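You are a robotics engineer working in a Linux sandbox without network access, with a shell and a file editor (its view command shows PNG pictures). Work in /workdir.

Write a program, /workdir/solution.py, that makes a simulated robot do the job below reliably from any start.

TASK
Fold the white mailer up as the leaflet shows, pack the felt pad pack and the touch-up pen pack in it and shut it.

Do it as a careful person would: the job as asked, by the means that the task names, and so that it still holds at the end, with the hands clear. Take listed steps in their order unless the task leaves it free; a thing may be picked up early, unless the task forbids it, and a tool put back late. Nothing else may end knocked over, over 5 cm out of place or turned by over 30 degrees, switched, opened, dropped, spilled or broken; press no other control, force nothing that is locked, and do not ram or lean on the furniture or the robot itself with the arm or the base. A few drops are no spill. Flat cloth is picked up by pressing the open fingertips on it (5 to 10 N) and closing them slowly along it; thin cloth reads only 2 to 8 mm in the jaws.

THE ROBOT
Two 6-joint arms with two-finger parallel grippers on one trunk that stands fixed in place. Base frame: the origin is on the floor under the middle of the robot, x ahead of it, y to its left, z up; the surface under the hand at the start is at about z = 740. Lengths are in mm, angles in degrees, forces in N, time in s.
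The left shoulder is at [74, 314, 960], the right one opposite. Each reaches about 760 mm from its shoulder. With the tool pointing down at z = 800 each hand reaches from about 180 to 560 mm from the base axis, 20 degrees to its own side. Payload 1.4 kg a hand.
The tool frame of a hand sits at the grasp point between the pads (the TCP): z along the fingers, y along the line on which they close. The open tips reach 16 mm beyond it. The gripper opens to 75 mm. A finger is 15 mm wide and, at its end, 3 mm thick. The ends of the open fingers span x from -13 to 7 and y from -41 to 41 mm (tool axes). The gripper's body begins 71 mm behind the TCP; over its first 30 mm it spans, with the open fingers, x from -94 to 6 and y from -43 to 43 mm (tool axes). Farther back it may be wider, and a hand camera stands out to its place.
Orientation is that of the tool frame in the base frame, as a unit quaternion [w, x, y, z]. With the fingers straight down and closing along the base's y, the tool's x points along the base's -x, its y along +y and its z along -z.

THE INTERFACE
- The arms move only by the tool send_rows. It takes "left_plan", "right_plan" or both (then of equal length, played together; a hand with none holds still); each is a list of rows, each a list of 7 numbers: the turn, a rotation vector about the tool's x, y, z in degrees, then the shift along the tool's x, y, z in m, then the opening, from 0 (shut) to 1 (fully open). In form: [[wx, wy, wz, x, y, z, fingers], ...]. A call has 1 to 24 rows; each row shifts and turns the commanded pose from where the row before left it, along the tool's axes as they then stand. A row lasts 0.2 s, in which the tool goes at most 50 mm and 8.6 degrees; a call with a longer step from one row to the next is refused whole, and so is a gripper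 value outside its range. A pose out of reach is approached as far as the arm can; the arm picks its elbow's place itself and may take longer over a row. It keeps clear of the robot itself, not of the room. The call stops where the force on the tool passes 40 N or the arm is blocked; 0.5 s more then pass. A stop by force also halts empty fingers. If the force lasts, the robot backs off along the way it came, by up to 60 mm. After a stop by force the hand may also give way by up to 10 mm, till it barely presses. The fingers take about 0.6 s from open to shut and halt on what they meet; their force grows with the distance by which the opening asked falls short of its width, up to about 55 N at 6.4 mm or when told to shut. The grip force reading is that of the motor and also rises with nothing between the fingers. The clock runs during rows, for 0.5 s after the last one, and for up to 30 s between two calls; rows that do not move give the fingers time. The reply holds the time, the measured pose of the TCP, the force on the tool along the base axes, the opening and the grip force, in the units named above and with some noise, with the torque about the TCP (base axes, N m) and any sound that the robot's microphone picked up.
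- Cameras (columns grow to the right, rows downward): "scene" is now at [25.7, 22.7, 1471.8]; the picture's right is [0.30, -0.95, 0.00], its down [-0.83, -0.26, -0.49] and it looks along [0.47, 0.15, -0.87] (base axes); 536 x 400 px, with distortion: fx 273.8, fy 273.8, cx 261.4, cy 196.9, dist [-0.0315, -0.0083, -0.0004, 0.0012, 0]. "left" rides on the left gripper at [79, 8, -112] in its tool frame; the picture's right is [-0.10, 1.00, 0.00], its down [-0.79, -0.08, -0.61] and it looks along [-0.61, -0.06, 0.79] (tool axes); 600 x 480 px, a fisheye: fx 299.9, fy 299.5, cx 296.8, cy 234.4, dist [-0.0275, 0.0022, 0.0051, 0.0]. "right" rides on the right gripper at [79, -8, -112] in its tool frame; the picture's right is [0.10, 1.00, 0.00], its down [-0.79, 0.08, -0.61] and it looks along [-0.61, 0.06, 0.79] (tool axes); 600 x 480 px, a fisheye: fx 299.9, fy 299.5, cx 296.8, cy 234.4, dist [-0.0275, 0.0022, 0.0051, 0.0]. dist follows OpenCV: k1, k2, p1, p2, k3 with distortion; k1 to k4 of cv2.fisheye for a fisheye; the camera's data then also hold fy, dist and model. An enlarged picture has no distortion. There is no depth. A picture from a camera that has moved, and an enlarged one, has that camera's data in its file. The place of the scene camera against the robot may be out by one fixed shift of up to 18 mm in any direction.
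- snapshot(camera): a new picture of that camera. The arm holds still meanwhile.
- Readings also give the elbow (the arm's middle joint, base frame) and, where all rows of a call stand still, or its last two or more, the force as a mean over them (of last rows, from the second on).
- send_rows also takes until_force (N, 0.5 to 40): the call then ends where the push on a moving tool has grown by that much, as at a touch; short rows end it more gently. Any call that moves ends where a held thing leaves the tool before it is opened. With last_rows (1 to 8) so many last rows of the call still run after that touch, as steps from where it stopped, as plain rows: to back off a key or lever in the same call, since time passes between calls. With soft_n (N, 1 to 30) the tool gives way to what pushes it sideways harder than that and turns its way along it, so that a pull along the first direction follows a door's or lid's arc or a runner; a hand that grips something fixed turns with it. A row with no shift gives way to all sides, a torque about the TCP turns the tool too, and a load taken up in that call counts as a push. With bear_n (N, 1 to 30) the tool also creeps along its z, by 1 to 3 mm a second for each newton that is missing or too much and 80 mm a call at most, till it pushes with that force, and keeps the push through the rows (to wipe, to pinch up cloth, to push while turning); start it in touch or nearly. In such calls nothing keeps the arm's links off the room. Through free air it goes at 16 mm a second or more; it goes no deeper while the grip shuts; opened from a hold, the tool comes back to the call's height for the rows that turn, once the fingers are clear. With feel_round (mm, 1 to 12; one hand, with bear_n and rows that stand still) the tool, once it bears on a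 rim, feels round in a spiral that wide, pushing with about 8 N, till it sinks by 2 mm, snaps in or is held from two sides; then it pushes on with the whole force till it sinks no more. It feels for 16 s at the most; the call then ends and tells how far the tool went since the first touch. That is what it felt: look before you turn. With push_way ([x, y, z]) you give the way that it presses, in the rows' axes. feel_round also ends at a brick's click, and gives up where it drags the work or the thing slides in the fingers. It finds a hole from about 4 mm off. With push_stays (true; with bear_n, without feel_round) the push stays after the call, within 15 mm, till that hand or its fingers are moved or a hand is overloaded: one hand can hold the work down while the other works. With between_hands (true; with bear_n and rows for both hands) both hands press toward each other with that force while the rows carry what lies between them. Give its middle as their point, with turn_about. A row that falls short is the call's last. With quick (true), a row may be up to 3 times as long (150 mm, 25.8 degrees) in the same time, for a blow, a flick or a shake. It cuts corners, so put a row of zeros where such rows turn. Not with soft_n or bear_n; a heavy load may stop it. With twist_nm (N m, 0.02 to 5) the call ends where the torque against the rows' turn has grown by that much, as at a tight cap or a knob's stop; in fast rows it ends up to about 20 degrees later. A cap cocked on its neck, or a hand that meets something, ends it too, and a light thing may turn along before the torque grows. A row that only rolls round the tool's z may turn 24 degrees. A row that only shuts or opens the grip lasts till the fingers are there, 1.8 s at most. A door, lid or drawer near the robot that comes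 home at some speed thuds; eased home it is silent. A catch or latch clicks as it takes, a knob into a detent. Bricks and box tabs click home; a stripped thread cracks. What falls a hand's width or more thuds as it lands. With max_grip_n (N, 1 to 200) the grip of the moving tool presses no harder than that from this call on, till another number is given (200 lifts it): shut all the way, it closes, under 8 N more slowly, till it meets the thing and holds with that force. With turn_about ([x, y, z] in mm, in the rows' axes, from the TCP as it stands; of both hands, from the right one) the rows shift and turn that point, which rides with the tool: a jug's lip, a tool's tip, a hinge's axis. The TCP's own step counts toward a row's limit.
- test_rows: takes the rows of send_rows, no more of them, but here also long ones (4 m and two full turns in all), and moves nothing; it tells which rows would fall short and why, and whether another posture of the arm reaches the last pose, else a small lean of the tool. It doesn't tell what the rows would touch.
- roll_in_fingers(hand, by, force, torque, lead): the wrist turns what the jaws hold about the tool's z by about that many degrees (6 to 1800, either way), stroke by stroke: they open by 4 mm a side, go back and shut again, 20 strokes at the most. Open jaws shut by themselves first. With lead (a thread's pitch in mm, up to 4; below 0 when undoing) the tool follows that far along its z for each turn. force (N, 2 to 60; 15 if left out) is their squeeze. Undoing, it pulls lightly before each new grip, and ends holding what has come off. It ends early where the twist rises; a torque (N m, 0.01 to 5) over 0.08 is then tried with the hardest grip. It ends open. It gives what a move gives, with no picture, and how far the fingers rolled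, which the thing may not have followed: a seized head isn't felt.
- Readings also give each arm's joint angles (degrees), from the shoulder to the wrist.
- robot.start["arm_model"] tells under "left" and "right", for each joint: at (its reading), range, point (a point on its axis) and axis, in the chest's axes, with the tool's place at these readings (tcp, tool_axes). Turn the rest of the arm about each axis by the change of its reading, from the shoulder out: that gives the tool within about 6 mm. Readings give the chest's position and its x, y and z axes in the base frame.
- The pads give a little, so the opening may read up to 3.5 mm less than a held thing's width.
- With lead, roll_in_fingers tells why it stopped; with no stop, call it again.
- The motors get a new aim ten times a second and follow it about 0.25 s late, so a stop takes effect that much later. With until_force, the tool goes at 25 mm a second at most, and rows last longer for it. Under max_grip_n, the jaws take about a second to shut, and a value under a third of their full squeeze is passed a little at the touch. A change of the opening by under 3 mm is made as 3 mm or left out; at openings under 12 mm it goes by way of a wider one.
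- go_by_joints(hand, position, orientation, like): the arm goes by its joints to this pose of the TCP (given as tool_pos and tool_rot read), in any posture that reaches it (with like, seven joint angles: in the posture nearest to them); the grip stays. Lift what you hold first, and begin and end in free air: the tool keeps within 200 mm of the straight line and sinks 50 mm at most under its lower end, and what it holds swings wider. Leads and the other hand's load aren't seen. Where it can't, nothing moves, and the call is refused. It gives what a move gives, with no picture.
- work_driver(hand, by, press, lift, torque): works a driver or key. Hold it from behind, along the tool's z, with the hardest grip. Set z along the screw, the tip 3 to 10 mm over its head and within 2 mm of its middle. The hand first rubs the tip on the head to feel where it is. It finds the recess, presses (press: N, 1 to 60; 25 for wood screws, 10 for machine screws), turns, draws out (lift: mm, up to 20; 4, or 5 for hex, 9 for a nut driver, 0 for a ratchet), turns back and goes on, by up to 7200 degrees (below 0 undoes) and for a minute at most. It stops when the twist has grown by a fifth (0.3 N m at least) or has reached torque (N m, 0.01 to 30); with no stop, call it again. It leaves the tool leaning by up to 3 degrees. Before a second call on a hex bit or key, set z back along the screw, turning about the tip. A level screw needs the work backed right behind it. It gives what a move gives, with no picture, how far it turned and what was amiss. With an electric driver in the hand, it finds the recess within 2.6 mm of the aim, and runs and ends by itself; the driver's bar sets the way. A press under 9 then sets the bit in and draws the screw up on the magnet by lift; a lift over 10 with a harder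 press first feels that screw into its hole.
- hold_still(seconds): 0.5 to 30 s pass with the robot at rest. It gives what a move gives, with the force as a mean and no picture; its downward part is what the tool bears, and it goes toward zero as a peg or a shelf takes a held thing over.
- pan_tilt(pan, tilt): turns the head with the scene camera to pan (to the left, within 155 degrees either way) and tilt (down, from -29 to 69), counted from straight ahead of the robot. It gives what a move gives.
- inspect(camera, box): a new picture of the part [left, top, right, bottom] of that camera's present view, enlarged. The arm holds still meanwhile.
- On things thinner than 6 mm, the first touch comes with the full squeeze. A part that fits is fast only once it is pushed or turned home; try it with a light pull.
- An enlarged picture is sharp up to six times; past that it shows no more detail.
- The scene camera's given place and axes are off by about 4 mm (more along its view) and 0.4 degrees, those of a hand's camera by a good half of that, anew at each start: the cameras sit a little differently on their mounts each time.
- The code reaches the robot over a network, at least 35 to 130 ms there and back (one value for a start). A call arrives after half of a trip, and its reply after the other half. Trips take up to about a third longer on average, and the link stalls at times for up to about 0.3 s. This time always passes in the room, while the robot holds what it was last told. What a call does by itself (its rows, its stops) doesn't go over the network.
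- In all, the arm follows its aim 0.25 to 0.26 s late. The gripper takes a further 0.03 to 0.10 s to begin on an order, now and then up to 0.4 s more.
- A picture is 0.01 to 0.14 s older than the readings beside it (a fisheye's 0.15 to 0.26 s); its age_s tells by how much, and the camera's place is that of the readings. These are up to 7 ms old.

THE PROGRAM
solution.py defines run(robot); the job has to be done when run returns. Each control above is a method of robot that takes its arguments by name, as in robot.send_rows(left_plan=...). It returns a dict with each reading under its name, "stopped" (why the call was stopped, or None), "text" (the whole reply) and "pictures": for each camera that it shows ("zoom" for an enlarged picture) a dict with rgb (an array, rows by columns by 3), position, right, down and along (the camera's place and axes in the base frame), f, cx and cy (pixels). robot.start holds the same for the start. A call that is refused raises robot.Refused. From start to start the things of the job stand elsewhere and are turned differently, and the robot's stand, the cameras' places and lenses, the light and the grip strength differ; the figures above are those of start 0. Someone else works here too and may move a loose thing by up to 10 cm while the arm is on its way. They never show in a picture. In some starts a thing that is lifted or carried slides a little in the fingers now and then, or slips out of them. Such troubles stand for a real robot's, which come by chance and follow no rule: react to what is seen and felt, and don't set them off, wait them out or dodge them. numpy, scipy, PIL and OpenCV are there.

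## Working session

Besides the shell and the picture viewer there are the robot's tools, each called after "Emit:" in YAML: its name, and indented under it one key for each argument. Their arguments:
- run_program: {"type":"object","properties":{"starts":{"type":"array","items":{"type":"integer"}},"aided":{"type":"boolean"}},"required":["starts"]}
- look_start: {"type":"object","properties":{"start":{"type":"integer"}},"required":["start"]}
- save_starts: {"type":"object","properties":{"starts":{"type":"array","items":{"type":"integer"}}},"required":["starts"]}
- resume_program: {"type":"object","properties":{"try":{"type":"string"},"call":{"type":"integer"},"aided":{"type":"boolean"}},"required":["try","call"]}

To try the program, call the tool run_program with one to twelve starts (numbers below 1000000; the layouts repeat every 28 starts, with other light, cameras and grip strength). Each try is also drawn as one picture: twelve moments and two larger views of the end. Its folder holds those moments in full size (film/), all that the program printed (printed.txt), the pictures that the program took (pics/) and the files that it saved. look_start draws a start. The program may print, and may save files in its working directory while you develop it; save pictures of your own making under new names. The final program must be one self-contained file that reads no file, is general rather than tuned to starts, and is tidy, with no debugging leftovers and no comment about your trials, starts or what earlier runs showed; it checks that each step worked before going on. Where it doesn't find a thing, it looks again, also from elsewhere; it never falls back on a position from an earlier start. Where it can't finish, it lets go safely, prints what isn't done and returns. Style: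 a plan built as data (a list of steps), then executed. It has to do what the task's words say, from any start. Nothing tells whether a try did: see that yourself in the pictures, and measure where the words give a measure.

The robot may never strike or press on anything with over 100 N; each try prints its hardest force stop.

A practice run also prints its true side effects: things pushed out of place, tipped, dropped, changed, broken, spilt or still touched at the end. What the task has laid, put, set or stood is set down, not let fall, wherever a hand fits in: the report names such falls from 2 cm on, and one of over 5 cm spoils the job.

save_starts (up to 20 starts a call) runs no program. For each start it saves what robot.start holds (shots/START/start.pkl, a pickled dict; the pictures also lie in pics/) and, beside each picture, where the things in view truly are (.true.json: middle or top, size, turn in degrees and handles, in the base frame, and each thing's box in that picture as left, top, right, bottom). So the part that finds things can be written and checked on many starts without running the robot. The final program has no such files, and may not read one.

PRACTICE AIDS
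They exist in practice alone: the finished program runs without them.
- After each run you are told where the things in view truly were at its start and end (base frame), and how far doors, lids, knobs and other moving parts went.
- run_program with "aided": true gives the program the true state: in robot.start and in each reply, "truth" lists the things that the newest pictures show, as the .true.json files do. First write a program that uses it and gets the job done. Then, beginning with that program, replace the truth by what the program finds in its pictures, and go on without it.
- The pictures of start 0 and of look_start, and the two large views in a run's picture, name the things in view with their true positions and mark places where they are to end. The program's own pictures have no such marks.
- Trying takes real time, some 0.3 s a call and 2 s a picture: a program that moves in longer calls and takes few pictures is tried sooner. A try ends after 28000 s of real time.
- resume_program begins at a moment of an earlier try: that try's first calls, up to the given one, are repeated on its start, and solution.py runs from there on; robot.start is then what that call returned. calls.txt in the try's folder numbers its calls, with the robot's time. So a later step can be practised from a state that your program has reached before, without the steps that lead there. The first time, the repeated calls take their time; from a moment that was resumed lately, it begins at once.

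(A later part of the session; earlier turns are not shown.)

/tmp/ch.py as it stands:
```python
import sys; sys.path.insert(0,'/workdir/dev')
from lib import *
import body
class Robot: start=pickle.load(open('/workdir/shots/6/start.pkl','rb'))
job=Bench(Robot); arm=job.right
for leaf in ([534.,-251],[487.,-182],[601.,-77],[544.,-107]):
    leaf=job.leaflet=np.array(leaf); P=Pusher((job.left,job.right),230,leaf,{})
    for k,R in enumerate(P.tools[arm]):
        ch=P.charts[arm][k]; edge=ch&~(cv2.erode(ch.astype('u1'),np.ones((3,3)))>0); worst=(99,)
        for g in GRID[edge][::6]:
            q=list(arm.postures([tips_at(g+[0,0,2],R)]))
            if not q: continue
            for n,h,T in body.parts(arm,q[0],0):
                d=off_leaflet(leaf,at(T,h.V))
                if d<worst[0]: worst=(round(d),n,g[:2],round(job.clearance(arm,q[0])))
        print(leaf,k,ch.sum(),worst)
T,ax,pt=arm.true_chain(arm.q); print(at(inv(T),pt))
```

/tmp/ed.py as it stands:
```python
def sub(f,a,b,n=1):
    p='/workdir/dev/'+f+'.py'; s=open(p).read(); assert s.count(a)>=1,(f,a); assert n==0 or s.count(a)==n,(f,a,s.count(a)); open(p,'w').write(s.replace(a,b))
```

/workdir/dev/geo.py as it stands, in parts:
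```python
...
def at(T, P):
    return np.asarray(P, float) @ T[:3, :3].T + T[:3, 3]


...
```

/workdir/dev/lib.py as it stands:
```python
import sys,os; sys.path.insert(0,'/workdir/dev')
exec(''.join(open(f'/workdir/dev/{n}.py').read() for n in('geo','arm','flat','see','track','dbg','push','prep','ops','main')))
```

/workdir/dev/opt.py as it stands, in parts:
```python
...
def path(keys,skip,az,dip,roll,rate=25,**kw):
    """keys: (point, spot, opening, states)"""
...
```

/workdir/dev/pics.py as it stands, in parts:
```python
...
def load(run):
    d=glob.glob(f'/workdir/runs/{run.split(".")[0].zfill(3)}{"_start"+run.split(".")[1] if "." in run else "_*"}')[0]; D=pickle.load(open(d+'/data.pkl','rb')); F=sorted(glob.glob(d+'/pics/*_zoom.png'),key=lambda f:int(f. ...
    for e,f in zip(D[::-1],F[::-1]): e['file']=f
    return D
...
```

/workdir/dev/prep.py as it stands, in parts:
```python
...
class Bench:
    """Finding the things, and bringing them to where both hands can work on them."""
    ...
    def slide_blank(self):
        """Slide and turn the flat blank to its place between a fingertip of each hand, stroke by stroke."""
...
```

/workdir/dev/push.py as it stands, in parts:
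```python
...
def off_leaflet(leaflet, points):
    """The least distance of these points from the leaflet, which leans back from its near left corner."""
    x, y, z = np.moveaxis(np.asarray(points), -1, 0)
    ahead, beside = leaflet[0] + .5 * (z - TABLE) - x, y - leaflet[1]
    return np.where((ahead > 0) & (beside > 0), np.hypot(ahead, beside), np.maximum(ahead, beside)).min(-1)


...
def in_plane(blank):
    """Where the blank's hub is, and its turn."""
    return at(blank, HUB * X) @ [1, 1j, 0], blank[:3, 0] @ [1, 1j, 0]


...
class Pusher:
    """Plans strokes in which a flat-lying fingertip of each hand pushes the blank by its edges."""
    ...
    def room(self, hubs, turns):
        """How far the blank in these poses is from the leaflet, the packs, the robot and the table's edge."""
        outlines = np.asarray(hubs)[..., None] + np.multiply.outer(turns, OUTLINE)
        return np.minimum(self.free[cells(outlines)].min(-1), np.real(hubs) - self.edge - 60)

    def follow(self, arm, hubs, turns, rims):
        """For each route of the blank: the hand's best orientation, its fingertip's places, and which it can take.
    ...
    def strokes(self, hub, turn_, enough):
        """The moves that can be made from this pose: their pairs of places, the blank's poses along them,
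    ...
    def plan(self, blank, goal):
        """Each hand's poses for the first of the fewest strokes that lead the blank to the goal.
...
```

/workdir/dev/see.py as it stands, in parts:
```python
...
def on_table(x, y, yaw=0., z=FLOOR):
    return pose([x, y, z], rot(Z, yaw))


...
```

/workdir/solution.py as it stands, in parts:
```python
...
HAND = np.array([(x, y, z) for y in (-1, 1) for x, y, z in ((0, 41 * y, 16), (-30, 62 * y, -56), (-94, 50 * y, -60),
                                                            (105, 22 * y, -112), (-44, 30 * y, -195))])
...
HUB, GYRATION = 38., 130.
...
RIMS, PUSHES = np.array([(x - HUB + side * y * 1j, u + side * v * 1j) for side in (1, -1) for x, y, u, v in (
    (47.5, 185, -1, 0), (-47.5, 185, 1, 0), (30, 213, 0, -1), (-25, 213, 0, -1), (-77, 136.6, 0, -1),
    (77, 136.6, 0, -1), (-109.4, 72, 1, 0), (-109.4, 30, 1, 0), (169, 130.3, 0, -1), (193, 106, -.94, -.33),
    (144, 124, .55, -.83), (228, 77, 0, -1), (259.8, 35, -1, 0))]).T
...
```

```bash
cd /workdir/dev; python - <<'E'
import sys; sys.path.insert(0,'/tmp')
from ed import sub
sub('push',"WRIST_MOTOR = [(-130, 0, -150), (-120, 0, -200)]","WRIST = (-44, 0, -166)\nWRIST_MOTOR = [(-146, 0, -145), (-120, 0, -200)]")
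sub('prep',"""        return min(off_leaflet(self.leaflet, at(T, HAND)), off_leaflet(self.leaflet, [points[2:5].mean(0), *points[2:5]]) - 45)""",
"""        links = [points[2:5].mean(0), *points[2:5], 2 * points[4] - at(T, WRIST)]
        return min(off_leaflet(self.leaflet, at(T, HAND)), off_leaflet(self.leaflet, links) - 45)""")
E
OMP_NUM_THREADS=1 python /tmp/ch.py | head -16 | grep -E '\] 3 '; (OMP_NUM_THREADS=1 python psim.py 0 28 > /tmp/p1.txt & OMP_NUM_THREADS=1 python psim.py 70 100 > /tmp/p2.txt; wait); cat /tmp/p1.txt /tmp/p2.txt; grep -h 'leant' ../runs/09[2-3]_*/log.txt ../runs/088*/log.txt ../runs/106*/log.txt | cut -c1-100 | head
```

```text
[ 534. -251.] 3 3660 (-18, 'm5', array([ 420., -120.]), -34)
[ 487. -182.] 3 2837 (0, 'm5', array([375., -40.]), -12)
[601. -77.] 3 4091 (13, 'm5', array([ 455., -150.]), -5)
[ 544. -107.] 3 3388 (11, 'm5', array([ 400., -290.]), -4)
0:2 1:4 2:4 3:5 4:4 5:3 6:1 7:5 8:3 9:3 10:6 11:1 12:3 13:2 14:4 15:2 16:5 17:4 18:4 19:4 20:3 21:6 22:6 23:2 24:3 25:4 26:5 27:3 | mean 3.6
70:3 71:4 72:1 73:4 74:5 75:5 76:5 77:6 78:1 79:3 80:6 81:3 82:10 83:3 84:5 85:1 86:3 87:5 88:4FAILlie 89:4 90:2 91:3 92:4 93:4 94:3 95:4 96:4 97:5 98:5 99:3 | mean 3.9
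    213 {'the left forearm leant on something, up to 11 N': ''} stopped in row 23 (left hand): the a
    415 {'the left forearm leant on something, up to 7 N': ''} None
    417 {'the left forearm leant on something, up to 6 N': '', 'left hand out of reach, approached a
    419 {'the left forearm leant on something, up to 6 N': ''} None
    420 {'the left forearm leant on something, up to 6 N': ''} None
    391 {'the left forearm leant on something, up to 6 N': ''} None
    393 {'the left forearm leant on something, up to 6 N': ''} None
    394 {'the left forearm leant on something, up to 5 N': ''} None
    395 {'the left forearm leant on something, up to 5 N': ''} None
    396 {'the left forearm leant on something, up to 4 N': ''} None
```

```bash
cd /workdir/dev; python - <<'E'
import sys; sys.path.insert(0,'/tmp')
from ed import sub
sub('push',"WRIST_MOTOR = [(-146, 0, -145), (-120, 0, -200)]","WRIST_MOTOR = [(-135, 0, -150), (-135, 0, -200)]")
E
sed -i 's/\[::6\]/[::2]/; s/enumerate(P.tools\[arm\])/list(enumerate(P.tools[arm]))[2:]/' /tmp/ch.py; OMP_NUM_THREADS=1 python /tmp/ch.py | head -8 & OMP_NUM_THREADS=1 python psim.py 88 89 v:1; wait; grep -c 'leant' ../runs/09[0-3]_*/log.txt ../runs/088*/log.txt ../runs/106*/log.txt | grep -v ':0'
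```

```text
[401.  54.] -136 place [432.  20.] edge 198 leaflet [ 532. -170.]
   [-113.  -72.] [ 48. 185.] 18 -> [324. -41.] -100
   [-110.  -30.] [ 52. 185.] 6 -> [309. -31.] -79
   [-112.  -30.] [ 53. 185.] 5 -> [313. -69.] -74
   [-77. 142.] [ 53. 185.] 1 -> [310. -67.] -72
88:4FAILlie | mean 4.0
[ 534. -251.] 2 4931 (17, 'm5', array([ 450., -125.]), 10)
[ 534. -251.] 3 3713 (-3, 'm5', array([ 405., -110.]), -16)
[ 487. -182.] 2 3739 (22, 'm5', array([ 385., -250.]), 9)
[ 487. -182.] 3 2958 (-1, 'm5', array([ 355., -265.]), -17)
[601. -77.] 2 5499 (21, 'm5', array([ 500., -290.]), 8)
[601. -77.] 3 4180 (3, 'm5', array([ 465., -150.]), -15)
[ 544. -107.] 2 4561 (19, 'm5', array([ 445., -270.]), 6)
[ 544. -107.] 3 3492 (1, 'm5', array([ 410., -285.]), -15)
../runs/093_start11/log.txt:1
../runs/093_start13/log.txt:4
../runs/088_start7/log.txt:56
../runs/106_start31/log.txt:4
```

```bash
cd /workdir/dev; python - <<'E'
import sys; sys.path.insert(0,'/tmp')
from ed import sub
sub('push',"[(-135, 0, -150), (-135, 0, -200)]","[(-142, 0, -150), (-142, 0, -200)]")
E
cat > /tmp/d88.py <<'E'
import sys; sys.path.insert(0,'/workdir/dev')
from lib import *
class Robot: start=pickle.load(open('/workdir/shots/6/start.pkl','rb'))
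job=Bench(Robot); leaf=np.array([532.,-170]); P=Pusher((job.left,job.right),198,leaf,{})
for B in (on_table(324,-41,-100),on_table(309,-31,-79),on_table(313,-69,-74),on_table(310,-67,-72)):
    hub,t=in_plane(B); print(hub,P.room(hub,t))
    for arm in P.arms:
        f=P.follow(arm,hub,np.array([[t]]),np.arange(len(RIMS)))[2].all(1); print(' ',arm.name,[(int(r.real+HUB),int(r.imag)) for r in RIMS[f]])
    s=P.strokes(hub,t,min(25,P.room(hub,t)-3)); print('  steps',s[3])
E
OMP_NUM_THREADS=1 python /tmp/d88.py
```

```text
(317.40136924865664-78.42269461446391j) 45.0
  left [(-47, 185), (-109, 72), (-109, 30), (144, 124), (-109, -72), (-109, -30)]
  right [(47, 185), (193, 106), (228, 77), (259, 35)]
  steps [ 4  4  5  5  2  2  4  4  5  5  2  2  4  4  5  6  3  3  4  4  4  4  4  5  2  2  2  2  2  3  4  5  4  3  3  3  6  6  6  7 13  9  4  5  5  4  5  5]
(316.2507418243087-68.30183297101124j) 25.0
  left [(-47, 185), (30, 213), (-25, 213), (-77, 136), (77, 136), (-109, 72), (-109, 30), (144, 124), (-109, -30)]
  right [(47, 185), (-77, 136), (193, 106), (259, 35), (259, -35)]
  steps [-2 -2 -2 -2 -2 -2 -2 -2 -2 -2 -2 -2 -2 -2 -2 -2 -2 -2  0  0  0  0  0  0  1  0  0  0  0  0  1  0  0  0  0  0 -2 -2 -2 -2 -2 -2  0  0  0  0  0  0  1  0  0  0  0  0  1  0
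  0  0  0  0  0  0  0  0  0  0  1  0  0  0  0  0  3  1  0  0  0  0 -2 -2 -2 -2 -2 -2 -2 -2 -2 -2 -2 -2  0  0  0  0  0  0  1  0  0  0  0  0 -2 -2 -2 -2 -2 -2 -2 -2 -2 -2
 -2 -2 -2 -2 -2 -2 -2 -2  5  3  2  2  2  2  0  0  0  0  1  9 -2 -2 -2 -2 -2 -2]
(323.474219521046-105.52794444565612j) 30.0
  left [(-47, 185), (-25, 213), (-77, 136), (77, 136), (-109, 72), (-109, 30), (144, 124)]
  right [(47, 185), (-77, 136), (193, 106), (259, 35), (259, -35)]
  steps [-2 -2 -2 -2 -2 -2  1  0  0  0  0  0 -2 -2 -2 -2 -2 -2  0  0  0  0  0  0  1  0  0  0  0  0  1  1  0  0  0  0  0  0  0  0  0  0  1  0  0  0  0  0  1  0  0  0  0  0 -2 -2
 -2 -2 -2 -2 -2 -2 -2 -2 -2 -2  0  0  0  0  0  0  1  0  0  0  0  0 -2 -2 -2 -2 -2 -2 -2 -2 -2 -2 -2 -2 -2 -2 -2 -2 -2 -2  2  1  1  1  1  1]
(321.742645786248-103.14014761921584j) 30.0
  left [(-47, 185), (30, 213), (-25, 213), (-77, 136), (77, 136), (-109, 72), (-109, 30), (144, 124)]
  right [(47, 185), (-77, 136), (193, 106), (259, 35), (259, -35)]
  steps [-2 -2 -2 -2 -2 -2 -2 -2 -2 -2 -2 -2 -2 -2 -2 -2 -2 -2  0  0  0  0  0  0  0  0  0  0  0  0  0  0  0  0  0  0 -2 -2 -2 -2 -2 -2  0  0  0  0  0  0  0  0  0  0  0  0  0  0
  0  0  0  0  0  0  0  0  0  0  0  0  0  0  0  0  0  0  0  0  0  0 -2 -2 -2 -2 -2 -2 -2 -2 -2 -2 -2 -2  0  0  0  0  0  0  0  0  0  0  0  0 -2 -2 -2 -2 -2 -2 -2 -2 -2 -2
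 -2 -2 -2 -2 -2 -2 -2 -2  0  0  0  0  0  0]
```

```bash
cd /workdir/dev; python - <<'E'
import sys; sys.path.insert(0,'/tmp')
from ed import sub
sub('push',"def plan(self, blank, goal):","def plan(self, blank, goal, margin):")
sub('push',"enough = min(25, self.room","enough = min(margin, self.room")
sub('prep',"pusher.plan(self.box, self.place)","pusher.plan(self.box, self.place, max(25 - 9 * self.tries, 7))")
sub('prep',"self.packs, self.taken, self.calibrations = {}, {}, 0","self.packs, self.taken, self.calibrations, self.tries = {}, {}, 0, 0")
sub('ops',"self.holds, self.tries = {self.left: None, self.right: None}, 0","self.holds = {self.left: None, self.right: None}")
sub('psim',"""    try: job.slide_blank()
    except Trouble as e: ok='FAIL'+str(e)[11:14]
""","""    for job.tries in range(4):
        try: job.slide_blank(); break
        except Trouble as e: ok+='F'+str(e)[11:14]
""")
E
(OMP_NUM_THREADS=1 python psim.py 86 125 > /tmp/p1.txt & OMP_NUM_THREADS=1 python psim.py 125 165 > /tmp/p2.txt; wait); cat /tmp/p1.txt /tmp/p2.txt
```

```text
86:3 87:5 88:9Flie 89:4 90:2 91:3 92:4 93:4 94:3 95:4 96:4 97:5 98:5 99:3 100:2 101:5 102:3 103:7 104:4 105:5 106:4 107:4 108:2 109:4 110:9 111:3 112:7 113:6 114:4 115:3 116:7 117:9 118:2 119:5 120:3 121:5 122:2 123:3 124:9 | mean 4.5
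125:4 126:6 127:4 128:3 129:5 130:3 131:3 132:5 133:4 134:4 135:4 136:2 137:6 138:4 139:3 140:5 141:9 142:6 143:2 144:2 145:5 146:3 147:3 148:4 149:4 150:4 151:2 152:4 153:5 154:5 155:1 156:2 157:2 158:2 159:2 160:2 161:3 162:6 163:6 164:6 | mean 3.9
```

```bash
cd /workdir; grep -n -B6 -A3 '415 {' runs/093_start13/log.txt | cut -c1-200;  grep -B4 '213 {' runs/093_start11/log.txt | cut -c1-160; cat dev/see.py
```

```text
178-  403 fel [  2. -64.]..[47.  9.]:  | r[ -28 -217  122]w37
179-== pack the pen pack try 0 (23) call 403
180-  pen pack [413.7 485. ] 12
181-  408 seen [-0.5  0.9  0. ]:  | l[-47 373  75]w75
182-  410 gripped:  | l[-46 373   6]w27
183-  414 in:  | l[-17  21  38]w27
184:    415 {'the left forearm leant on something, up to 7 N': ''} None
185-  416 set: lid=-2 @431,120,742 | l[ 1 14 23]w27
186-    417 {'the left forearm leant on something, up to 6 N': '', 'left hand out of reach, approached as far as the arm can': "row 1 (row 1: the arm can't take that pose from this posture; short by 0
187-  418 trouble row 1 (row 1: the arm can't take that pose from this posture; short by 0.0 mm and 4.0 degrees):  | l[ 5 13 25]w27
== fold the left front ear in try 0 (12) call 204
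  209 held: back=88 @462,78,741 | r[-11 -29  -4]w0
  210 look [445.   73.6] -0.4 q0.93 front=86 back=87 lfe=-8 lbe=-13 rfe=-8 rbe=-14
  212 at:  | l[-76 118  16]w0
    213 {'the left forearm leant on something, up to 11 N': ''} stopped in row 23 (left hand): the arm was blocked (forearm on something outside); the commanded


# ---------------------------------------------------------------- seeing
TABLE = 740.0
FLOOR = TABLE + 1.4
CUBE = np.array(list(itertools.product((-.5, .5), repeat=3)))
PACKS = {'felt pad pack': np.array([75., 45, 17]), 'pen pack': np.array([115., 28, 17])}


def on_table(x, y, yaw=0., z=FLOOR):
    return pose([x, y, z], rot(Z, yaw))


def heading(T):
    return np.degrees(np.arctan2(T[1, 0], T[0, 0]))


def slid(T, v):
    """Pose T shifted by v[:2] and turned by v[2] on the table."""
    return nudge(T, [v[0], v[1], 0, 0, 0, v[2]])


class View:
    """A picture, with its colours measured against those of the table top."""

    def __init__(self, pic, camera, wood=None):
        self.pic, self.camera = pic, camera
        rgb = cv2.GaussianBlur(pic['rgb'].astype('f4'), (0, 0), .7)
        r, g, b = rgb.reshape(-1, 3)[::7].T
        self.wood = np.median(rgb.reshape(-1, 3)[::7][(r > 90) & (b < .72 * r) & (g > .66 * r)], 0) if wood is None else wood
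        self.r, self.g, self.b = np.moveaxis(rgb / self.wood, -1, 0)
        self.white = np.clip((self.b - 1.25) / .45, 0, 1)

    def pixels(self, P):
        return project(self.pic, self.camera, P)

    def faces(self, lit=False):
        """How much each pixel looks like a white face of the card, or only like a well lit one, from 0 to 1."""
        blue = self.b - self.r
        around, red = (cv2.morphologyEx(image, cv2.MORPH_CLOSE, np.ones((7, 7))) for image in (blue, self.r))
        signs = [(around / np.maximum(red * red, .2) - .08) / .2, blue / np.maximum(around, .05) * 1.25 - .1, (red - .35) / .3]
        return np.prod(np.clip(signs[:2 + lit], 0, 1), 0)

    def grey(self):
        """The ratio of blue to red in things without colour."""
        return np.median((self.b / (self.r + .01))[self.b > 1.3 * self.r + .02])

    def tint(self, name):
        """How much each pixel looks like this pack, from 0 to 1: its top and sides, and its colour alone."""
        green = (self.g + .03) / (self.r + .03)
        if name == 'pen pack':
            return (np.clip((.98 - green) / .2, 0, 1),) * 2
        body = np.clip((green - 1.04) / .24, 0, 1) * np.clip((1.15 - self.r) / .25, 0, 1)
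        return body, body * np.clip(cv2.GaussianBlur(self.b - self.grey() * self.r, (0, 0), 2) / .08, 0, 1)

    def from_above(self, image, z, step, x=(130, 870), y=(-560, 560)):
        """The image as a map of the level z: rows run along x, columns along y."""
        x, y = np.arange(*x, step), np.arange(*y, step)
        uv = self.pixels(np.stack(np.broadcast_arrays(x[:, None], y, z), -1)).astype('f4')
        return cv2.remap(image.astype('f4'), uv[..., 0], uv[..., 1], cv2.INTER_LINEAR), x, y


def best_match(chart, x, y, shape, yaws, margin):
    """Where on a chart the polygons shape(yaw) are filled best, with the least of anything around them."""
    step, best = x[1] - x[0], (-np.inf, None)
    half = int((max(np.hypot(*p.T).max() for yaw in yaws for p in shape(yaw)) + margin) / step) + 1
    chart = cv2.copyMakeBorder(chart, half, half, half, half, cv2.BORDER_CONSTANT, value=0)
    for yaw in yaws:
        body = np.zeros((2 * half + 1,) * 2, 'f4')
        for p in shape(yaw):
            cv2.fillPoly(body, [((p / step + half)[:, ::-1] * 16).astype('i4')], 1, shift=4)
        rim = cv2.dilate(body, np.ones((int(margin / step) * 2 + 1,) * 2)) - body
        score = (cv2.matchTemplate(chart, body / body.sum(), cv2.TM_CCORR)
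                 - cv2.matchTemplate(np.abs(chart), rim / rim.sum(), cv2.TM_CCORR))
        i, j = np.unravel_index(score.argmax(), score.shape)
        if score[i, j] > best[0]:
            best = score[i, j], (x[i], y[j], yaw)
    return best


def spot_blank(view):
    """Rough pose of the flat blank anywhere on the table, or None."""
    def outline(yaw):
        return [panel[3] @ rot(Z, yaw)[:2, :2].T for panel in PANELS.values()]
    score, place = best_match(*view.from_above(view.white, TABLE + CARD, 4.), outline, range(0, 360, 3), 16)
    return on_table(*place) if score > .55 else None


def spot_pack(view, name):
    """Pose of a pack that lies anywhere on the table, or None."""
    size, (body, colour) = PACKS[name], view.tint(name)
    corners, middle = CUBE * size, TABLE + size[2] / 2

    def silhouette(yaw, slant=np.zeros(2)):
        P = corners @ rot(Z, yaw).T
        return [cv2.convexHull((P[:, :2] + P[:, 2:] * slant).astype('f4'))[:, 0]]

    def filled(tint, step, *window):
        chart, x, y = view.from_above(tint, middle, step, *window)
        chart = cv2.morphologyEx(chart, cv2.MORPH_CLOSE, np.ones((int(8 / step) * 2 + 1,) * 2))
        return chart - .6 * (1 - chart) * view.from_above(view.white, middle, step, *window)[0], x, y
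    score, (x, y, yaw) = best_match(*filled(colour, 3.), silhouette, range(0, 180, 6), 15)
    if score < .5:
        return None
    slant = ([x, y] - view.camera[:2, 3]) / (view.camera[2, 3] - middle)
    score, place = best_match(*filled(body, .7, (x - 90, x + 90), (y - 90, y + 90)), lambda a: silhouette(a, slant),
                              yaw + np.arange(-12, 12.1, 1.5), 9)
    return on_table(*place, middle) if score > .55 else None


def spot_packed(view, box, name):
    """The outline of what shows of a pack in the tray, in the mailer's frame, or None."""
    length, width, height = PACKS[name]
    colour = view.tint(name)[0] > .7 if name == 'pen pack' else view.b > 1.45 * view.grey() * (view.r + .02)
    x, y = np.arange(-45, 75.), np.arange(-90, 91.)
    uv = view.pixels(at(box, np.stack(np.broadcast_arrays(x[:, None], y, CARD / 2 + height), -1))).astype('f4')
    chart = cv2.remap(colour.astype('u1'), uv[..., 0], uv[..., 1], cv2.INTER_NEAREST)
    chart = cv2.morphologyEx(cv2.morphologyEx(chart, cv2.MORPH_CLOSE, np.ones((5, 5))), cv2.MORPH_OPEN, np.ones((4, 4)))
    if chart.sum() < .15 * length * width:
        return None
    outline = max(cv2.findContours(chart, cv2.RETR_EXTERNAL, cv2.CHAIN_APPROX_NONE)[0], key=cv2.contourArea)
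    return outline[:, 0, ::-1] + [x[0], y[0]]


def spot_table_edge(view):
    """How far ahead of the robot the table top begins."""
    chart, x, y = view.from_above(view.r * (view.b < 1.25 * view.r), TABLE, 2.)
    level = np.percentile(chart[:, np.abs(y) < 480], 70, axis=1)
    top = level > .85 * np.median(level[(x > 360) & (x < 460)])
    return x[np.argmax(np.convolve(top, np.ones(25), 'valid') == 25)]


def spot_leaflet(view, blank, edge):
    """The near left corner of the leaflet's stand, or None."""
    chart, x, y = view.from_above((view.b > 1.3) & (view.b > 1.45 * view.r), TABLE, 3.)
    chart = (chart > .5) & (x[:, None] > edge + 150) & (x[:, None] < edge + 500) & (y < 100) & (y > -400)
    covered = np.zeros(chart.shape, 'u1')
    for panel in PANELS.values():
        outline = at(blank, np.c_[panel[3], np.zeros(len(panel[3]))])[:, :2]
        cv2.fillPoly(covered, [((outline - [x[0], y[0]]) / 3)[:, ::-1].round().astype('i4')], 1)
    chart = cv2.morphologyEx(chart.astype('u1'), cv2.MORPH_CLOSE, np.ones((3, 3))) > cv2.dilate(covered, np.ones((7, 7)))
    _, labels, stats, _ = cv2.connectedComponentsWithStats(cv2.morphologyEx(chart.astype('u1'), cv2.MORPH_OPEN, np.ones((5, 5))))
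    if len(stats) < 2 or stats[1:, 4].max() < 600:
        return None
    i, j = np.nonzero(labels == 1 + stats[1:, 4].argmax())
    near = np.percentile(x[i], 1)
    return np.array([near, np.percentile(y[j][x[i] < near + 50], 99.5)])
```

```bash
cd /workdir; cat dev/flat.py dev/track.py
```

```text
def fit_flat(pic, place, spread, reaches=(40, 25, 14, 8, 4, 3, 3)):
    """Fit the flat blank's outline. place(x) gives the camera's and the blank's pose."""
    blue = cv2.GaussianBlur(pic['rgb'][:, :, 2].astype('f4'), (0, 0), .7)
    dark = cv2.dilate(cv2.erode((pic['rgb'].max(2) < 85).astype('u1'), np.ones((7, 7))), np.ones((15, 15)))
    dark = dark.astype('f4')
    P, x = EDGE_POINT + [0, 0, CARD / 2], np.zeros(len(spread))
    for reach in reaches:
        C, T = place(x)
        uv = project(pic, C, at(T, P))
        n = unit(project(pic, C, at(T, P + np.cross([0, 0, 1], EDGE_NORMAL))) - uv)[:, ::-1] * [1, -1]
        n *= np.sign(((project(pic, C, at(T, P + EDGE_NORMAL)) - uv) * n).sum(1))[:, None]
        s = np.arange(-reach - 1, reach + 1.1, .5)
        profile = sample(blue, uv[:, None] + n[:, None] * s[:, None])
        drop, s = (profile[:, :-4] - profile[:, 4:]) * (profile[:, :-4] > 110), s[2:-2]
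        k = np.clip(np.argmax(drop * np.exp(-.5 * (s / reach) ** 2), 1), 1, len(s) - 2)
        a, b, c = (drop[np.arange(len(k)), k + i] for i in (-1, 0, 1))
        found = uv + n * (s[k] + .5 * np.clip(.5 * (a - c) / (a - 2 * b + c - 1e-6), -1, 1))[:, None]
        ok = (b > 20) & (uv > 4).all(1) & (uv < np.array(blue.shape[::-1]) - 4).all(1)
        ok &= (sample(dark, found) < .1) & (sample(dark, uv) < .1)

        def misfit(x):
            C, T = place(x)
            return np.r_[((project(pic, C, at(T, P[ok])) - found[ok]) * n[ok]).sum(1), x / spread * .3]
        fit = least_squares(misfit, x, loss='cauchy', f_scale=max(.4, reach / 6), max_nfev=8)
        x = fit.x
    good = (np.abs(fit.fun[:ok.sum()]) < 1).sum()
    return *place(x), good, good / max(ok.sum(), 1)


def finger_tips(pic, mount):
    """Pixels of the two open fingertips in a hand camera's picture, or None where they do not stand out."""
    found = []
    s = np.arange(-16, 16.01, .25)
    X, Y = np.meshgrid(s, s)
    for uv in project(pic, mount, TIP_MARKS):
        patch = sample(pic['rgb'].max(2).astype('f4'), np.stack([X, Y], -1) + uv)
        low, high = np.percentile(patch, (6, 65))
        labels = cv2.connectedComponents((patch < (low + high) / 2).astype('u1'))[1]
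        finger = labels == np.bincount(labels[-1][labels[-1] > 0], minlength=2).argmax()
        end = finger & (Y < Y[finger].min() + 3)
        if high - low < 60 or not 12 < end.sum() / 16 < 22:
            return None
        found.append(uv + [X[end].mean(), Y[end].mean()])
    return np.array(found)


TIP_MARKS = np.array([[5.2, -39.4, 14.3], [5.2, 39.4, 14.3]])


def fit_mount(pics, mount):
    """The hand camera's pose in the tool frame, from where it sees the fingertips."""
    tips = [t for t in (finger_tips(pic, mount) for pic in pics) if t is not None]
    if not tips:
        return mount
    tips, spread = np.median(tips, 0), np.array([2, 2, 2, .25, .25, .25])
    fit = least_squares(lambda x: np.r_[(project(pics[0], nudge(mount, x), TIP_MARKS) - tips).ravel() / .3,
                                        x / spread], np.zeros(6))
    return nudge(mount, fit.x)


# ---------------------------------------------------------------- following the folds
def flat_labels():
    """Which panel lies at each millimetre of the flat blank."""
    labels = np.full((460, 460), -1, 'i4')
    for k, panel in enumerate(PANELS.values()):
        cv2.fillPoly(labels, [((panel[3] + [150, 230])[:, ::-1] * 16).astype('i4')], k, shift=4)
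    return labels


def faces(point, axis, outline):
    """A panel's outer face, which ends where the bend begins, its middle and its inner face."""
    outer = outline + 3 * np.cross(Z, axis)[:2] * (np.abs((outline - point[:2]) @ axis[1::-1]) < .1)[:, None]
    return np.array([[(x, y, z, 1) for x, y in loop] for loop, z in ((outer, -CARD / 2), (outline, 0), (outline, CARD / 2))])


LABELS = flat_labels()
FACES = [faces(*panel[1:]) for panel in PANELS.values()]
CUTS = np.stack([EDGE_POINT + a * np.cross(Z, EDGE_NORMAL) + b * Z for a, b in ((-2, -1), (2, -1), (2, 1), (-2, 1))], 1)
MOUTH = np.array([(-50, -85, 58, 1), (50, -85, 58, 1), (50, 85, 58, 1), (-50, 85, 58, 1)])
# The change of a fold that moves the card by about a millimetre.
PER_MM = {'floor': .5, 'back': .4, 'lid': .5, 'outer': .6}
STAY, DAMP, CUT, HIGH = .1, .1, 90, .85


def uncovered(view, arms):
    """The pixels in which neither an arm nor a pack stands."""
    def disc(image, P, radius):
        size = radius * view.pic['f'] / max(at(inv(view.camera), P)[2], 100)
        cv2.circle(image, view.pixels(P).clip(-9999, 9999).astype(int), int(size), 1, -1)
    covered, near = np.zeros((2, *view.r.shape), 'u1')
    for T, _, points in arms:
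        wrist = at(T, [-44, 0, -166])
        motor = unit(points[4] - wrist)
        for a, b, radius in ((points[2], points[3], 56), (points[3], wrist, 45), (wrist + 50 * motor, wrist + 85 * motor, 40),
                             (*at(T, [[0, 0, -122], [85, 0, -120]]), 13)):
            for P in np.linspace(a, b, 12):
                disc(covered, P, radius)
        for P in at(T, [*itertools.product((-80, -40, 0), (-50, 0, 50), (-55, -100)), *itertools.product([-10], (-35, 0, 35), [-10]),
                        (-44, 0, -166), (85, 0, -115)]):
            disc(near, P, 48)
    packs = (view.tint('pen pack')[0] > .6) | (view.tint('felt pad pack')[1] > .6) & (view.r < .5)
    packs = cv2.dilate(cv2.morphologyEx(packs.astype('u1'), cv2.MORPH_OPEN, np.ones((7, 7))), np.ones((5, 5)))
    dark = cv2.dilate(cv2.erode((view.r < .62).astype('u1'), np.ones((9, 9))), np.ones((17, 17)))
    return 1 - (covered | packs | near & dark)


class Likeness:
    """Compares an enlarged picture with drawings of the mailer: its white faces, less the brown cut edges."""

    def __init__(self, view, scenery, known, lit=False):
        self.view, self.scenery, self.known = view, (scenery * 255).astype('u1'), known
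        self.card, pic = (view.faces(lit) * 255).astype('u1'), view.pic
        self.lens = np.array([[pic['f'], 0, pic['cx']], [0, pic['f'], pic['cy']], [0, 0, 1]]) @ inv(view.camera)[:3]

    def drawing(self, box, folds):
        def pixels(P):
            return (P[..., :2] / P[..., 2:] * 16).astype('i4')

        def paint(k):
            for face in pixels(FACES[k][int(eyes[k, 2] > 0):][:2] @ lenses[k].T):
                cv2.fillPoly(image, [face], 255, shift=4)
        poses = np.array(list(panel_poses(box, folds).values()))
        image, lenses, back = self.scenery.copy(), self.lens @ poses, np.linalg.inv(poses)
        eyes = (back @ self.view.camera[:, 3])[:, :3]
        for k in range(len(poses)):
            paint(k)
        if folds['lid'] > 15:
            cv2.fillPoly(image, [pixels(MOUTH @ lenses[0].T)], np.interp(folds['lid'], [15, 55], [255, 40]), shift=4)
            for name in ('lid', 'tuck'):
                paint(list(PANELS).index(name))
        facing = ((eyes[EDGE_PANEL] - EDGE_POINT) * EDGE_NORMAL).sum(1) > 90
        panel = EDGE_PANEL[facing]
        points = poses[panel] @ np.c_[EDGE_POINT + EDGE_NORMAL, np.ones(len(facing))][facing, :, None]
        points = (points[..., 0] @ back.transpose(0, 2, 1))[..., :3]
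        share = (points[..., 2:] - np.sign(eyes[:, None, 2:]) * CARD / 2) / (points[..., 2:] - eyes[:, None, 2:] + 1e-9)
        crossing = np.clip(points + share * (eyes[:, None] - points) + [150.5, 230.5, 0], 0, 459).astype(int)
        covered = (LABELS[crossing[..., 0], crossing[..., 1]] == np.arange(len(poses))[:, None]) & (share[..., 0] > 0)
        cuts = CUTS[facing] @ lenses[panel, :, :3].transpose(0, 2, 1) + lenses[panel, None, :, 3]
        for cut in pixels(cuts[~covered.any(0)]):
            cv2.fillConvexPoly(image, cut, CUT, shift=4)
        return image

    def difference(self, a, b, level):
        image = cv2.subtract(a, b, mask=self.known, dtype=cv2.CV_32F)
        for _ in range(level):
            image = cv2.pyrDown(image)
        return (image - HIGH * cv2.GaussianBlur(image, (0, 0), 2)).ravel() * (2 ** level / 255)

    def misfit(self, box, folds, level=1):
        """About how many pixels the drawing gets wrong."""
        return np.square(self.difference(self.card, self.drawing(box, folds), level)).sum()

    def best(self, options, level):
        """Of options (pose, folds, how far-fetched), the pose and folds that are most like the picture."""
        return min(options, key=lambda option: self.misfit(*option[:2], level) + option[2])[:2]

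    def refine(self, box, folds, free, levels):
        """Gauss-Newton steps on blurred pictures; what the picture does not show stays as it is."""
        def state(x):
            x = x * scale
            return slid(box, x[:3]), {**folds, **{name: folds[name] + a for name, a in zip(free, x[3:])}}
        scale = np.array([1, 1, .3] + [PER_MM.get(name.split()[-1], 1.2) for name in free])
        x, each = np.zeros(len(scale)), np.eye(len(scale))
        for level in levels:
            J = np.array([self.difference(self.drawing(*state(x + d)), self.drawing(*state(x - d)), level) for d in each * 2 ** level / 2]) / 2 ** level
            x += np.linalg.solve(J @ J.T + (STAY + DAMP) * each, J @ self.difference(self.card, self.drawing(*state(x)), level) - STAY * x)
        return state(x)

    def likely(self, box, folds, loose, count):
        """The few settings of the loose creases that are most like the picture, and well apart."""
        grid = np.array([*itertools.product(*loose.values())])
        options = [{**folds, **dict(zip(loose, angles))} for angles in grid]
        misfits = np.array([self.misfit(box, option, 2) for option in options])
        for _ in range(count if loose else 0):
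            k = misfits.argmin()
            misfits[np.abs(grid[:, :2] - grid[k, :2]).max(1) < 16] = np.inf
            yield options[k]

    def agreement(self, box, folds):
        """How much of the drawing's contrast is found in the picture, from 0 to 1."""
        drawn, seen = (self.difference(image, self.scenery, 1) for image in (self.drawing(box, folds), self.card))
        return drawn @ seen / np.sqrt((drawn @ drawn) * (seen @ seen) + 1)

    def fit(self, box, folds, slack, loose, reach):
        """The pose and folds that the picture shows. slack: creases that may have given a little;
        loose: the angles at which others may stand; reach: how far to search."""
        def settle(box, folds):
            for name in slack:
                if name not in loose:
                    box, folds = self.best([(box, {**folds, name: folds[name] + a}, .5 * abs(a)) for a in range(-24, 25, 3)], 2)
            return *self.refine(box, folds, free, (2, 2, 1)), 0
        free = list(dict.fromkeys([*slack, *loose]))
        found = self.best([settle(box, option) for option in (folds, *self.likely(box, folds, loose, 3))], 1)
        folds = {**folds, **{name: found[1][name] for name in loose}}
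        moves = itertools.product(*[range(-36 * reach, 36 * reach + 1, 12)] * 2, range(-15 * reach, 15 * reach + 1, 5))
        moved = self.best([(slid(box, move), folds, .5 * np.linalg.norm(move) / reach) for move in moves], 3)[0]
        moved = self.refine(moved, folds, (), (3, 3, 2))[0]
        found = self.best([(*found, 0)] + [settle(moved, option) for option in (folds, *self.likely(moved, folds, loose, 2))], 1)
        return self.refine(*found, free, (1, 1))


class Eyes:
    """The head camera, held still over the table."""

    def __init__(self, rig):
        self.rig, self.levelling = rig, np.eye(4)
        rig.call('pan_tilt', pan=0, tilt=60)
        self.whole, self.scenery = self.wide(), None

    def view(self, pic, wood=None):
        return View(pic, self.levelling @ camera_pose(pic), wood)

    def wide(self):
        return self.view(self.rig.call('snapshot', camera='scene')['pictures']['scene'])

    def zoom(self, points, margin=9):
        """An enlarged picture that holds these points."""
        uv, size = self.whole.pixels(points), np.array(self.whole.r.shape[::-1])
        half = size * max(1 / 12, *((np.ptp(uv, axis=0) / 2 + margin) / size))
        middle = np.clip((uv.min(0) + uv.max(0)) / 2, half, size - half)
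        box = [int(v) for v in (*(middle - half), *(middle + half))]
        return self.view(self.rig.call('inspect', camera='scene', box=box)['pictures']['zoom'], self.whole.wood)

    def blank(self, level=False):
        """Pose of the flat blank, or None. It lies level, so it can also show how the camera is tilted."""
        self.whole = self.wide()
        rough = spot_blank(self.whole)
        if rough is None:
            return None
        view = self.zoom(at(rough, EDGE_POINT))
        place = (lambda x: nudge(rough, x)) if level else (lambda x: slid(rough, x))
        _, T, count, share = fit_flat(view.pic, lambda x: (view.camera, place(x)),
                                      np.array([9, 9, 12, .5, .5, 3] if level else [9, 9, 3.]), (12, 8, 4, 3, 3))
        if count < 120 or share < .7:
            return None
        flat = on_table(*T[:2, 3], heading(T))
        self.levelling = flat @ inv(T) @ self.levelling
        covered = np.zeros(self.whole.r.shape, 'u1')
        for outline in FACES:
            cv2.fillPoly(covered, [self.whole.pixels(at(T, outline[1, :, :3])).round().astype('i4')], 1)
        self.scenery = self.whole.faces() * (1 - cv2.dilate(covered, np.ones((7, 7))))
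        return flat

    def mailer(self, box, folds, slack, loose):
        """The pose and folds of the mailer, which were these. It is sought farther off if they fit badly."""
        states = [folds] + [{**folds, name: a} for name, span in loose.items() for a in np.linspace(span[0], span[-1], 4)]
        points = np.concatenate([at(T, outline[1, :, :3]) for state in states for T, outline in zip(panel_poses(box, state).values(), FACES)])
        best = (-1, None)
        for reach in (1, 3):
            view = self.zoom(points, 13 * reach)
            ground = on_level(view.pic, view.camera, np.indices(view.r.shape)[::-1].reshape(2, -1).T, TABLE)
            behind = sample(self.scenery, self.whole.pixels(ground)).reshape(view.r.shape)
            known = uncovered(view, [arm.true_chain(arm.q) for arm in self.rig.arms.values()])
            likeness = Likeness(view, behind, known, lit='lid' in loose)
            found = likeness.fit(box, folds, slack, loose, reach)
            best = max(best, (likeness.agreement(*found), found), key=lambda option: option[0])
            self.agreement = best[0]
            if best[0] > .75:
                break
        if best[0] < .5:
            raise Trouble('the mailer is not to be seen')
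        return best[1]
```

```bash
cd /workdir/dev; wc -l geo.py arm.py flat.py see.py track.py push.py prep.py ops.py main.py aided.py mk.py dry.py; cat mk.py; cat main.py
```

```text
   204 geo.py
   259 arm.py
    60 flat.py
   147 see.py
   204 track.py
   137 push.py
   301 prep.py
   531 ops.py
    91 main.py
    92 aided.py
     8 mk.py
    94 dry.py
  2128 total
"""mk.py [run number] [first step] [last step] [state]: build the aided practice program"""
import sys,glob,base64,zlib,pickle
a=sys.argv[1:]; run=a[0] if a else '-'; first=int(a[1]) if len(a)>1 else 0; last=int(a[2]) if len(a)>2 else 99
st=''
if run!='-':
    f=glob.glob(f'/workdir/runs/{run.split(".")[0].zfill(3)}{"_start"+run.split(".")[1] if "." in run else ""}{"" if "." in run else "_*"}/state{a[3] if len(a)>3 else first}.pkl')[0]; raw=open(f,'rb').read(); st=base64.b64encode(zlib.compress(raw)).decode(); print(f.split('/')[-2],'call',pickle.loads(raw)['calls'])
s=''.join(open(f'/workdir/dev/{n}.py').read() for n in('geo','arm','flat','see','track','dbg','push','prep','ops','main','aided'))+f'STATE={st!r}; FIRST={first}; LAST={last}; VERBOSE=False; PICS=True\n'
open('/workdir/solution.py','w').write(s); compile(s,'s','exec')


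# ---------------------------------------------------------------- the plan
# loose: the angles at which the creases that a step works on may stand after it. done: the check of its result.
Step = collections.namedtuple('Step', 'title action arguments done loose', defaults=[{}])
TRIES = 6


def fold(title, action, arguments, crease, least, span):
    return Step(title, action, arguments, lambda job: job.folds[crease] >= least, {crease: range(*span, 3)})


def park(name, hand):
    return Step(f'lay the {name} aside', Job.park, (name, hand), lambda job: job.parked(name))


def pack(name, hand):
    return Step(f'pack the {name}', Job.pack_in, (name, hand), lambda job: name in job.packed)


def spread(side):
    return Step(f'bend the {side} wing back', Job.spread_wing, (side,), lambda job: job.folds[side + ' wing'] < 6,
                {side + ' wing': range(-30, 40, 3)})


def side_wall(side):
    outer, top, inner = (f'{side} {name}' for name in ('outer', 'top', 'inner'))
    return [Step(f'lift the {side} flap', Job.lift_flap, (side,), lambda job: job.flap_height(side) > 14,
                 {top: range(0, 50, 6), inner: range(0, 40, 8), outer: range(0, 20, 6)}),
            Step(f'roll the {side} flap over', Job.roll_flap, (side,), lambda job: side in job.locked,
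                 {outer: range(0, 91, 9), top: range(0, 91, 16), inner: range(0, 101, 20)})]


PLAN = [
    Step('find the mailer', Job.survey, (), lambda job: job.place is not None),
    Step('calibrate the arms', Job.calibrate, (), lambda job: job.calibrations > 0),
    park('felt pad pack', 'right'),
    park('pen pack', 'left'),
    Step('slide the mailer between the hands', Job.slide_blank, (), Job.in_place),
    Step('calibrate the arms there', Job.calibrate, (), lambda job: job.calibrations > 1),
    Step('raise the front wall', Job.raise_front, ('right',), lambda job: job.folds['front'] >= 30,
         {'front': range(0, 120, 5), 'back': range(0, 50, 10), 'floor': range(0, 45, 10)}),
    fold('fold the front wall up', Job.push_front, ('right',), 'front', 78, (20, 120)),
    fold('raise the back wall', Job.push_back, ('side of floor', 98), 'back', 44, (10, 110)),
    fold('fold the back wall up', Job.push_back, ('flap', 158), 'back', 78, (10, 110)),
    *map(spread, HANDS),
    *[fold(f'fold the {side} {wall} ear in', Job.fold_ear, (side, wall), f'{side} {wall} ear', 86, (-30, 120))
      for side in HANDS for wall in ('front', 'back')],
    fold('square the front wall', Job.square_wall, ('left', 'front'), 'front', 83, (55, 110)),
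    fold('square the back wall', Job.square_wall, ('left', 'back'), 'back', 84, (55, 110)),
    *side_wall('right'),
    *side_wall('left'),
    pack('felt pad pack', 'right'),
    pack('pen pack', 'left'),
    fold('fold the tuck in', Job.fold_tuck, ('right',), 'tuck', 68, (-10, 120)),
    fold('fold the right wing in', Job.fold_wing, ('right',), 'right wing', 83, (-20, 120)),
    fold('fold the left wing in', Job.fold_wing, ('left',), 'left wing', 83, (-20, 120)),
    Step('shut the lid', Job.shut_lid, ('left',), Job.is_shut, {'lid': range(-4, 95, 4), 'tuck': range(45, 111, 8)}),
]


def carry_out(job, step):
    """Do a step, and again if need be, till its result is seen. Tells whether it was."""
    job.loose = step.loose
    for job.tries in range(TRIES):
        if step.done(job):
            return True
        job.log('== %s try %d' % (step.title, job.tries))
        try:
            step.action(job, *[job.rig.arms.get(word, word) for word in step.arguments])
            if step.loose:
                job.look()
        except (Trouble, job.rig.robot.Refused) as trouble:
            print(f'{step.title}: {trouble}')
            job.log('trouble %s' % trouble)
            with contextlib.suppress(Trouble, job.rig.robot.Refused):
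                job.recover()
    return step.done(job)


def run(robot):
    job = Job(robot)
    for k, step in enumerate(PLAN):
        if not carry_out(job, step):
            print('Not done:', '; '.join(later.title for later in PLAN[k:]))
            break
    else:
        print('The mailer is folded, packed and shut.')
    with contextlib.suppress(Trouble, robot.Refused):
        job.recover()
        job.clear_view()
```

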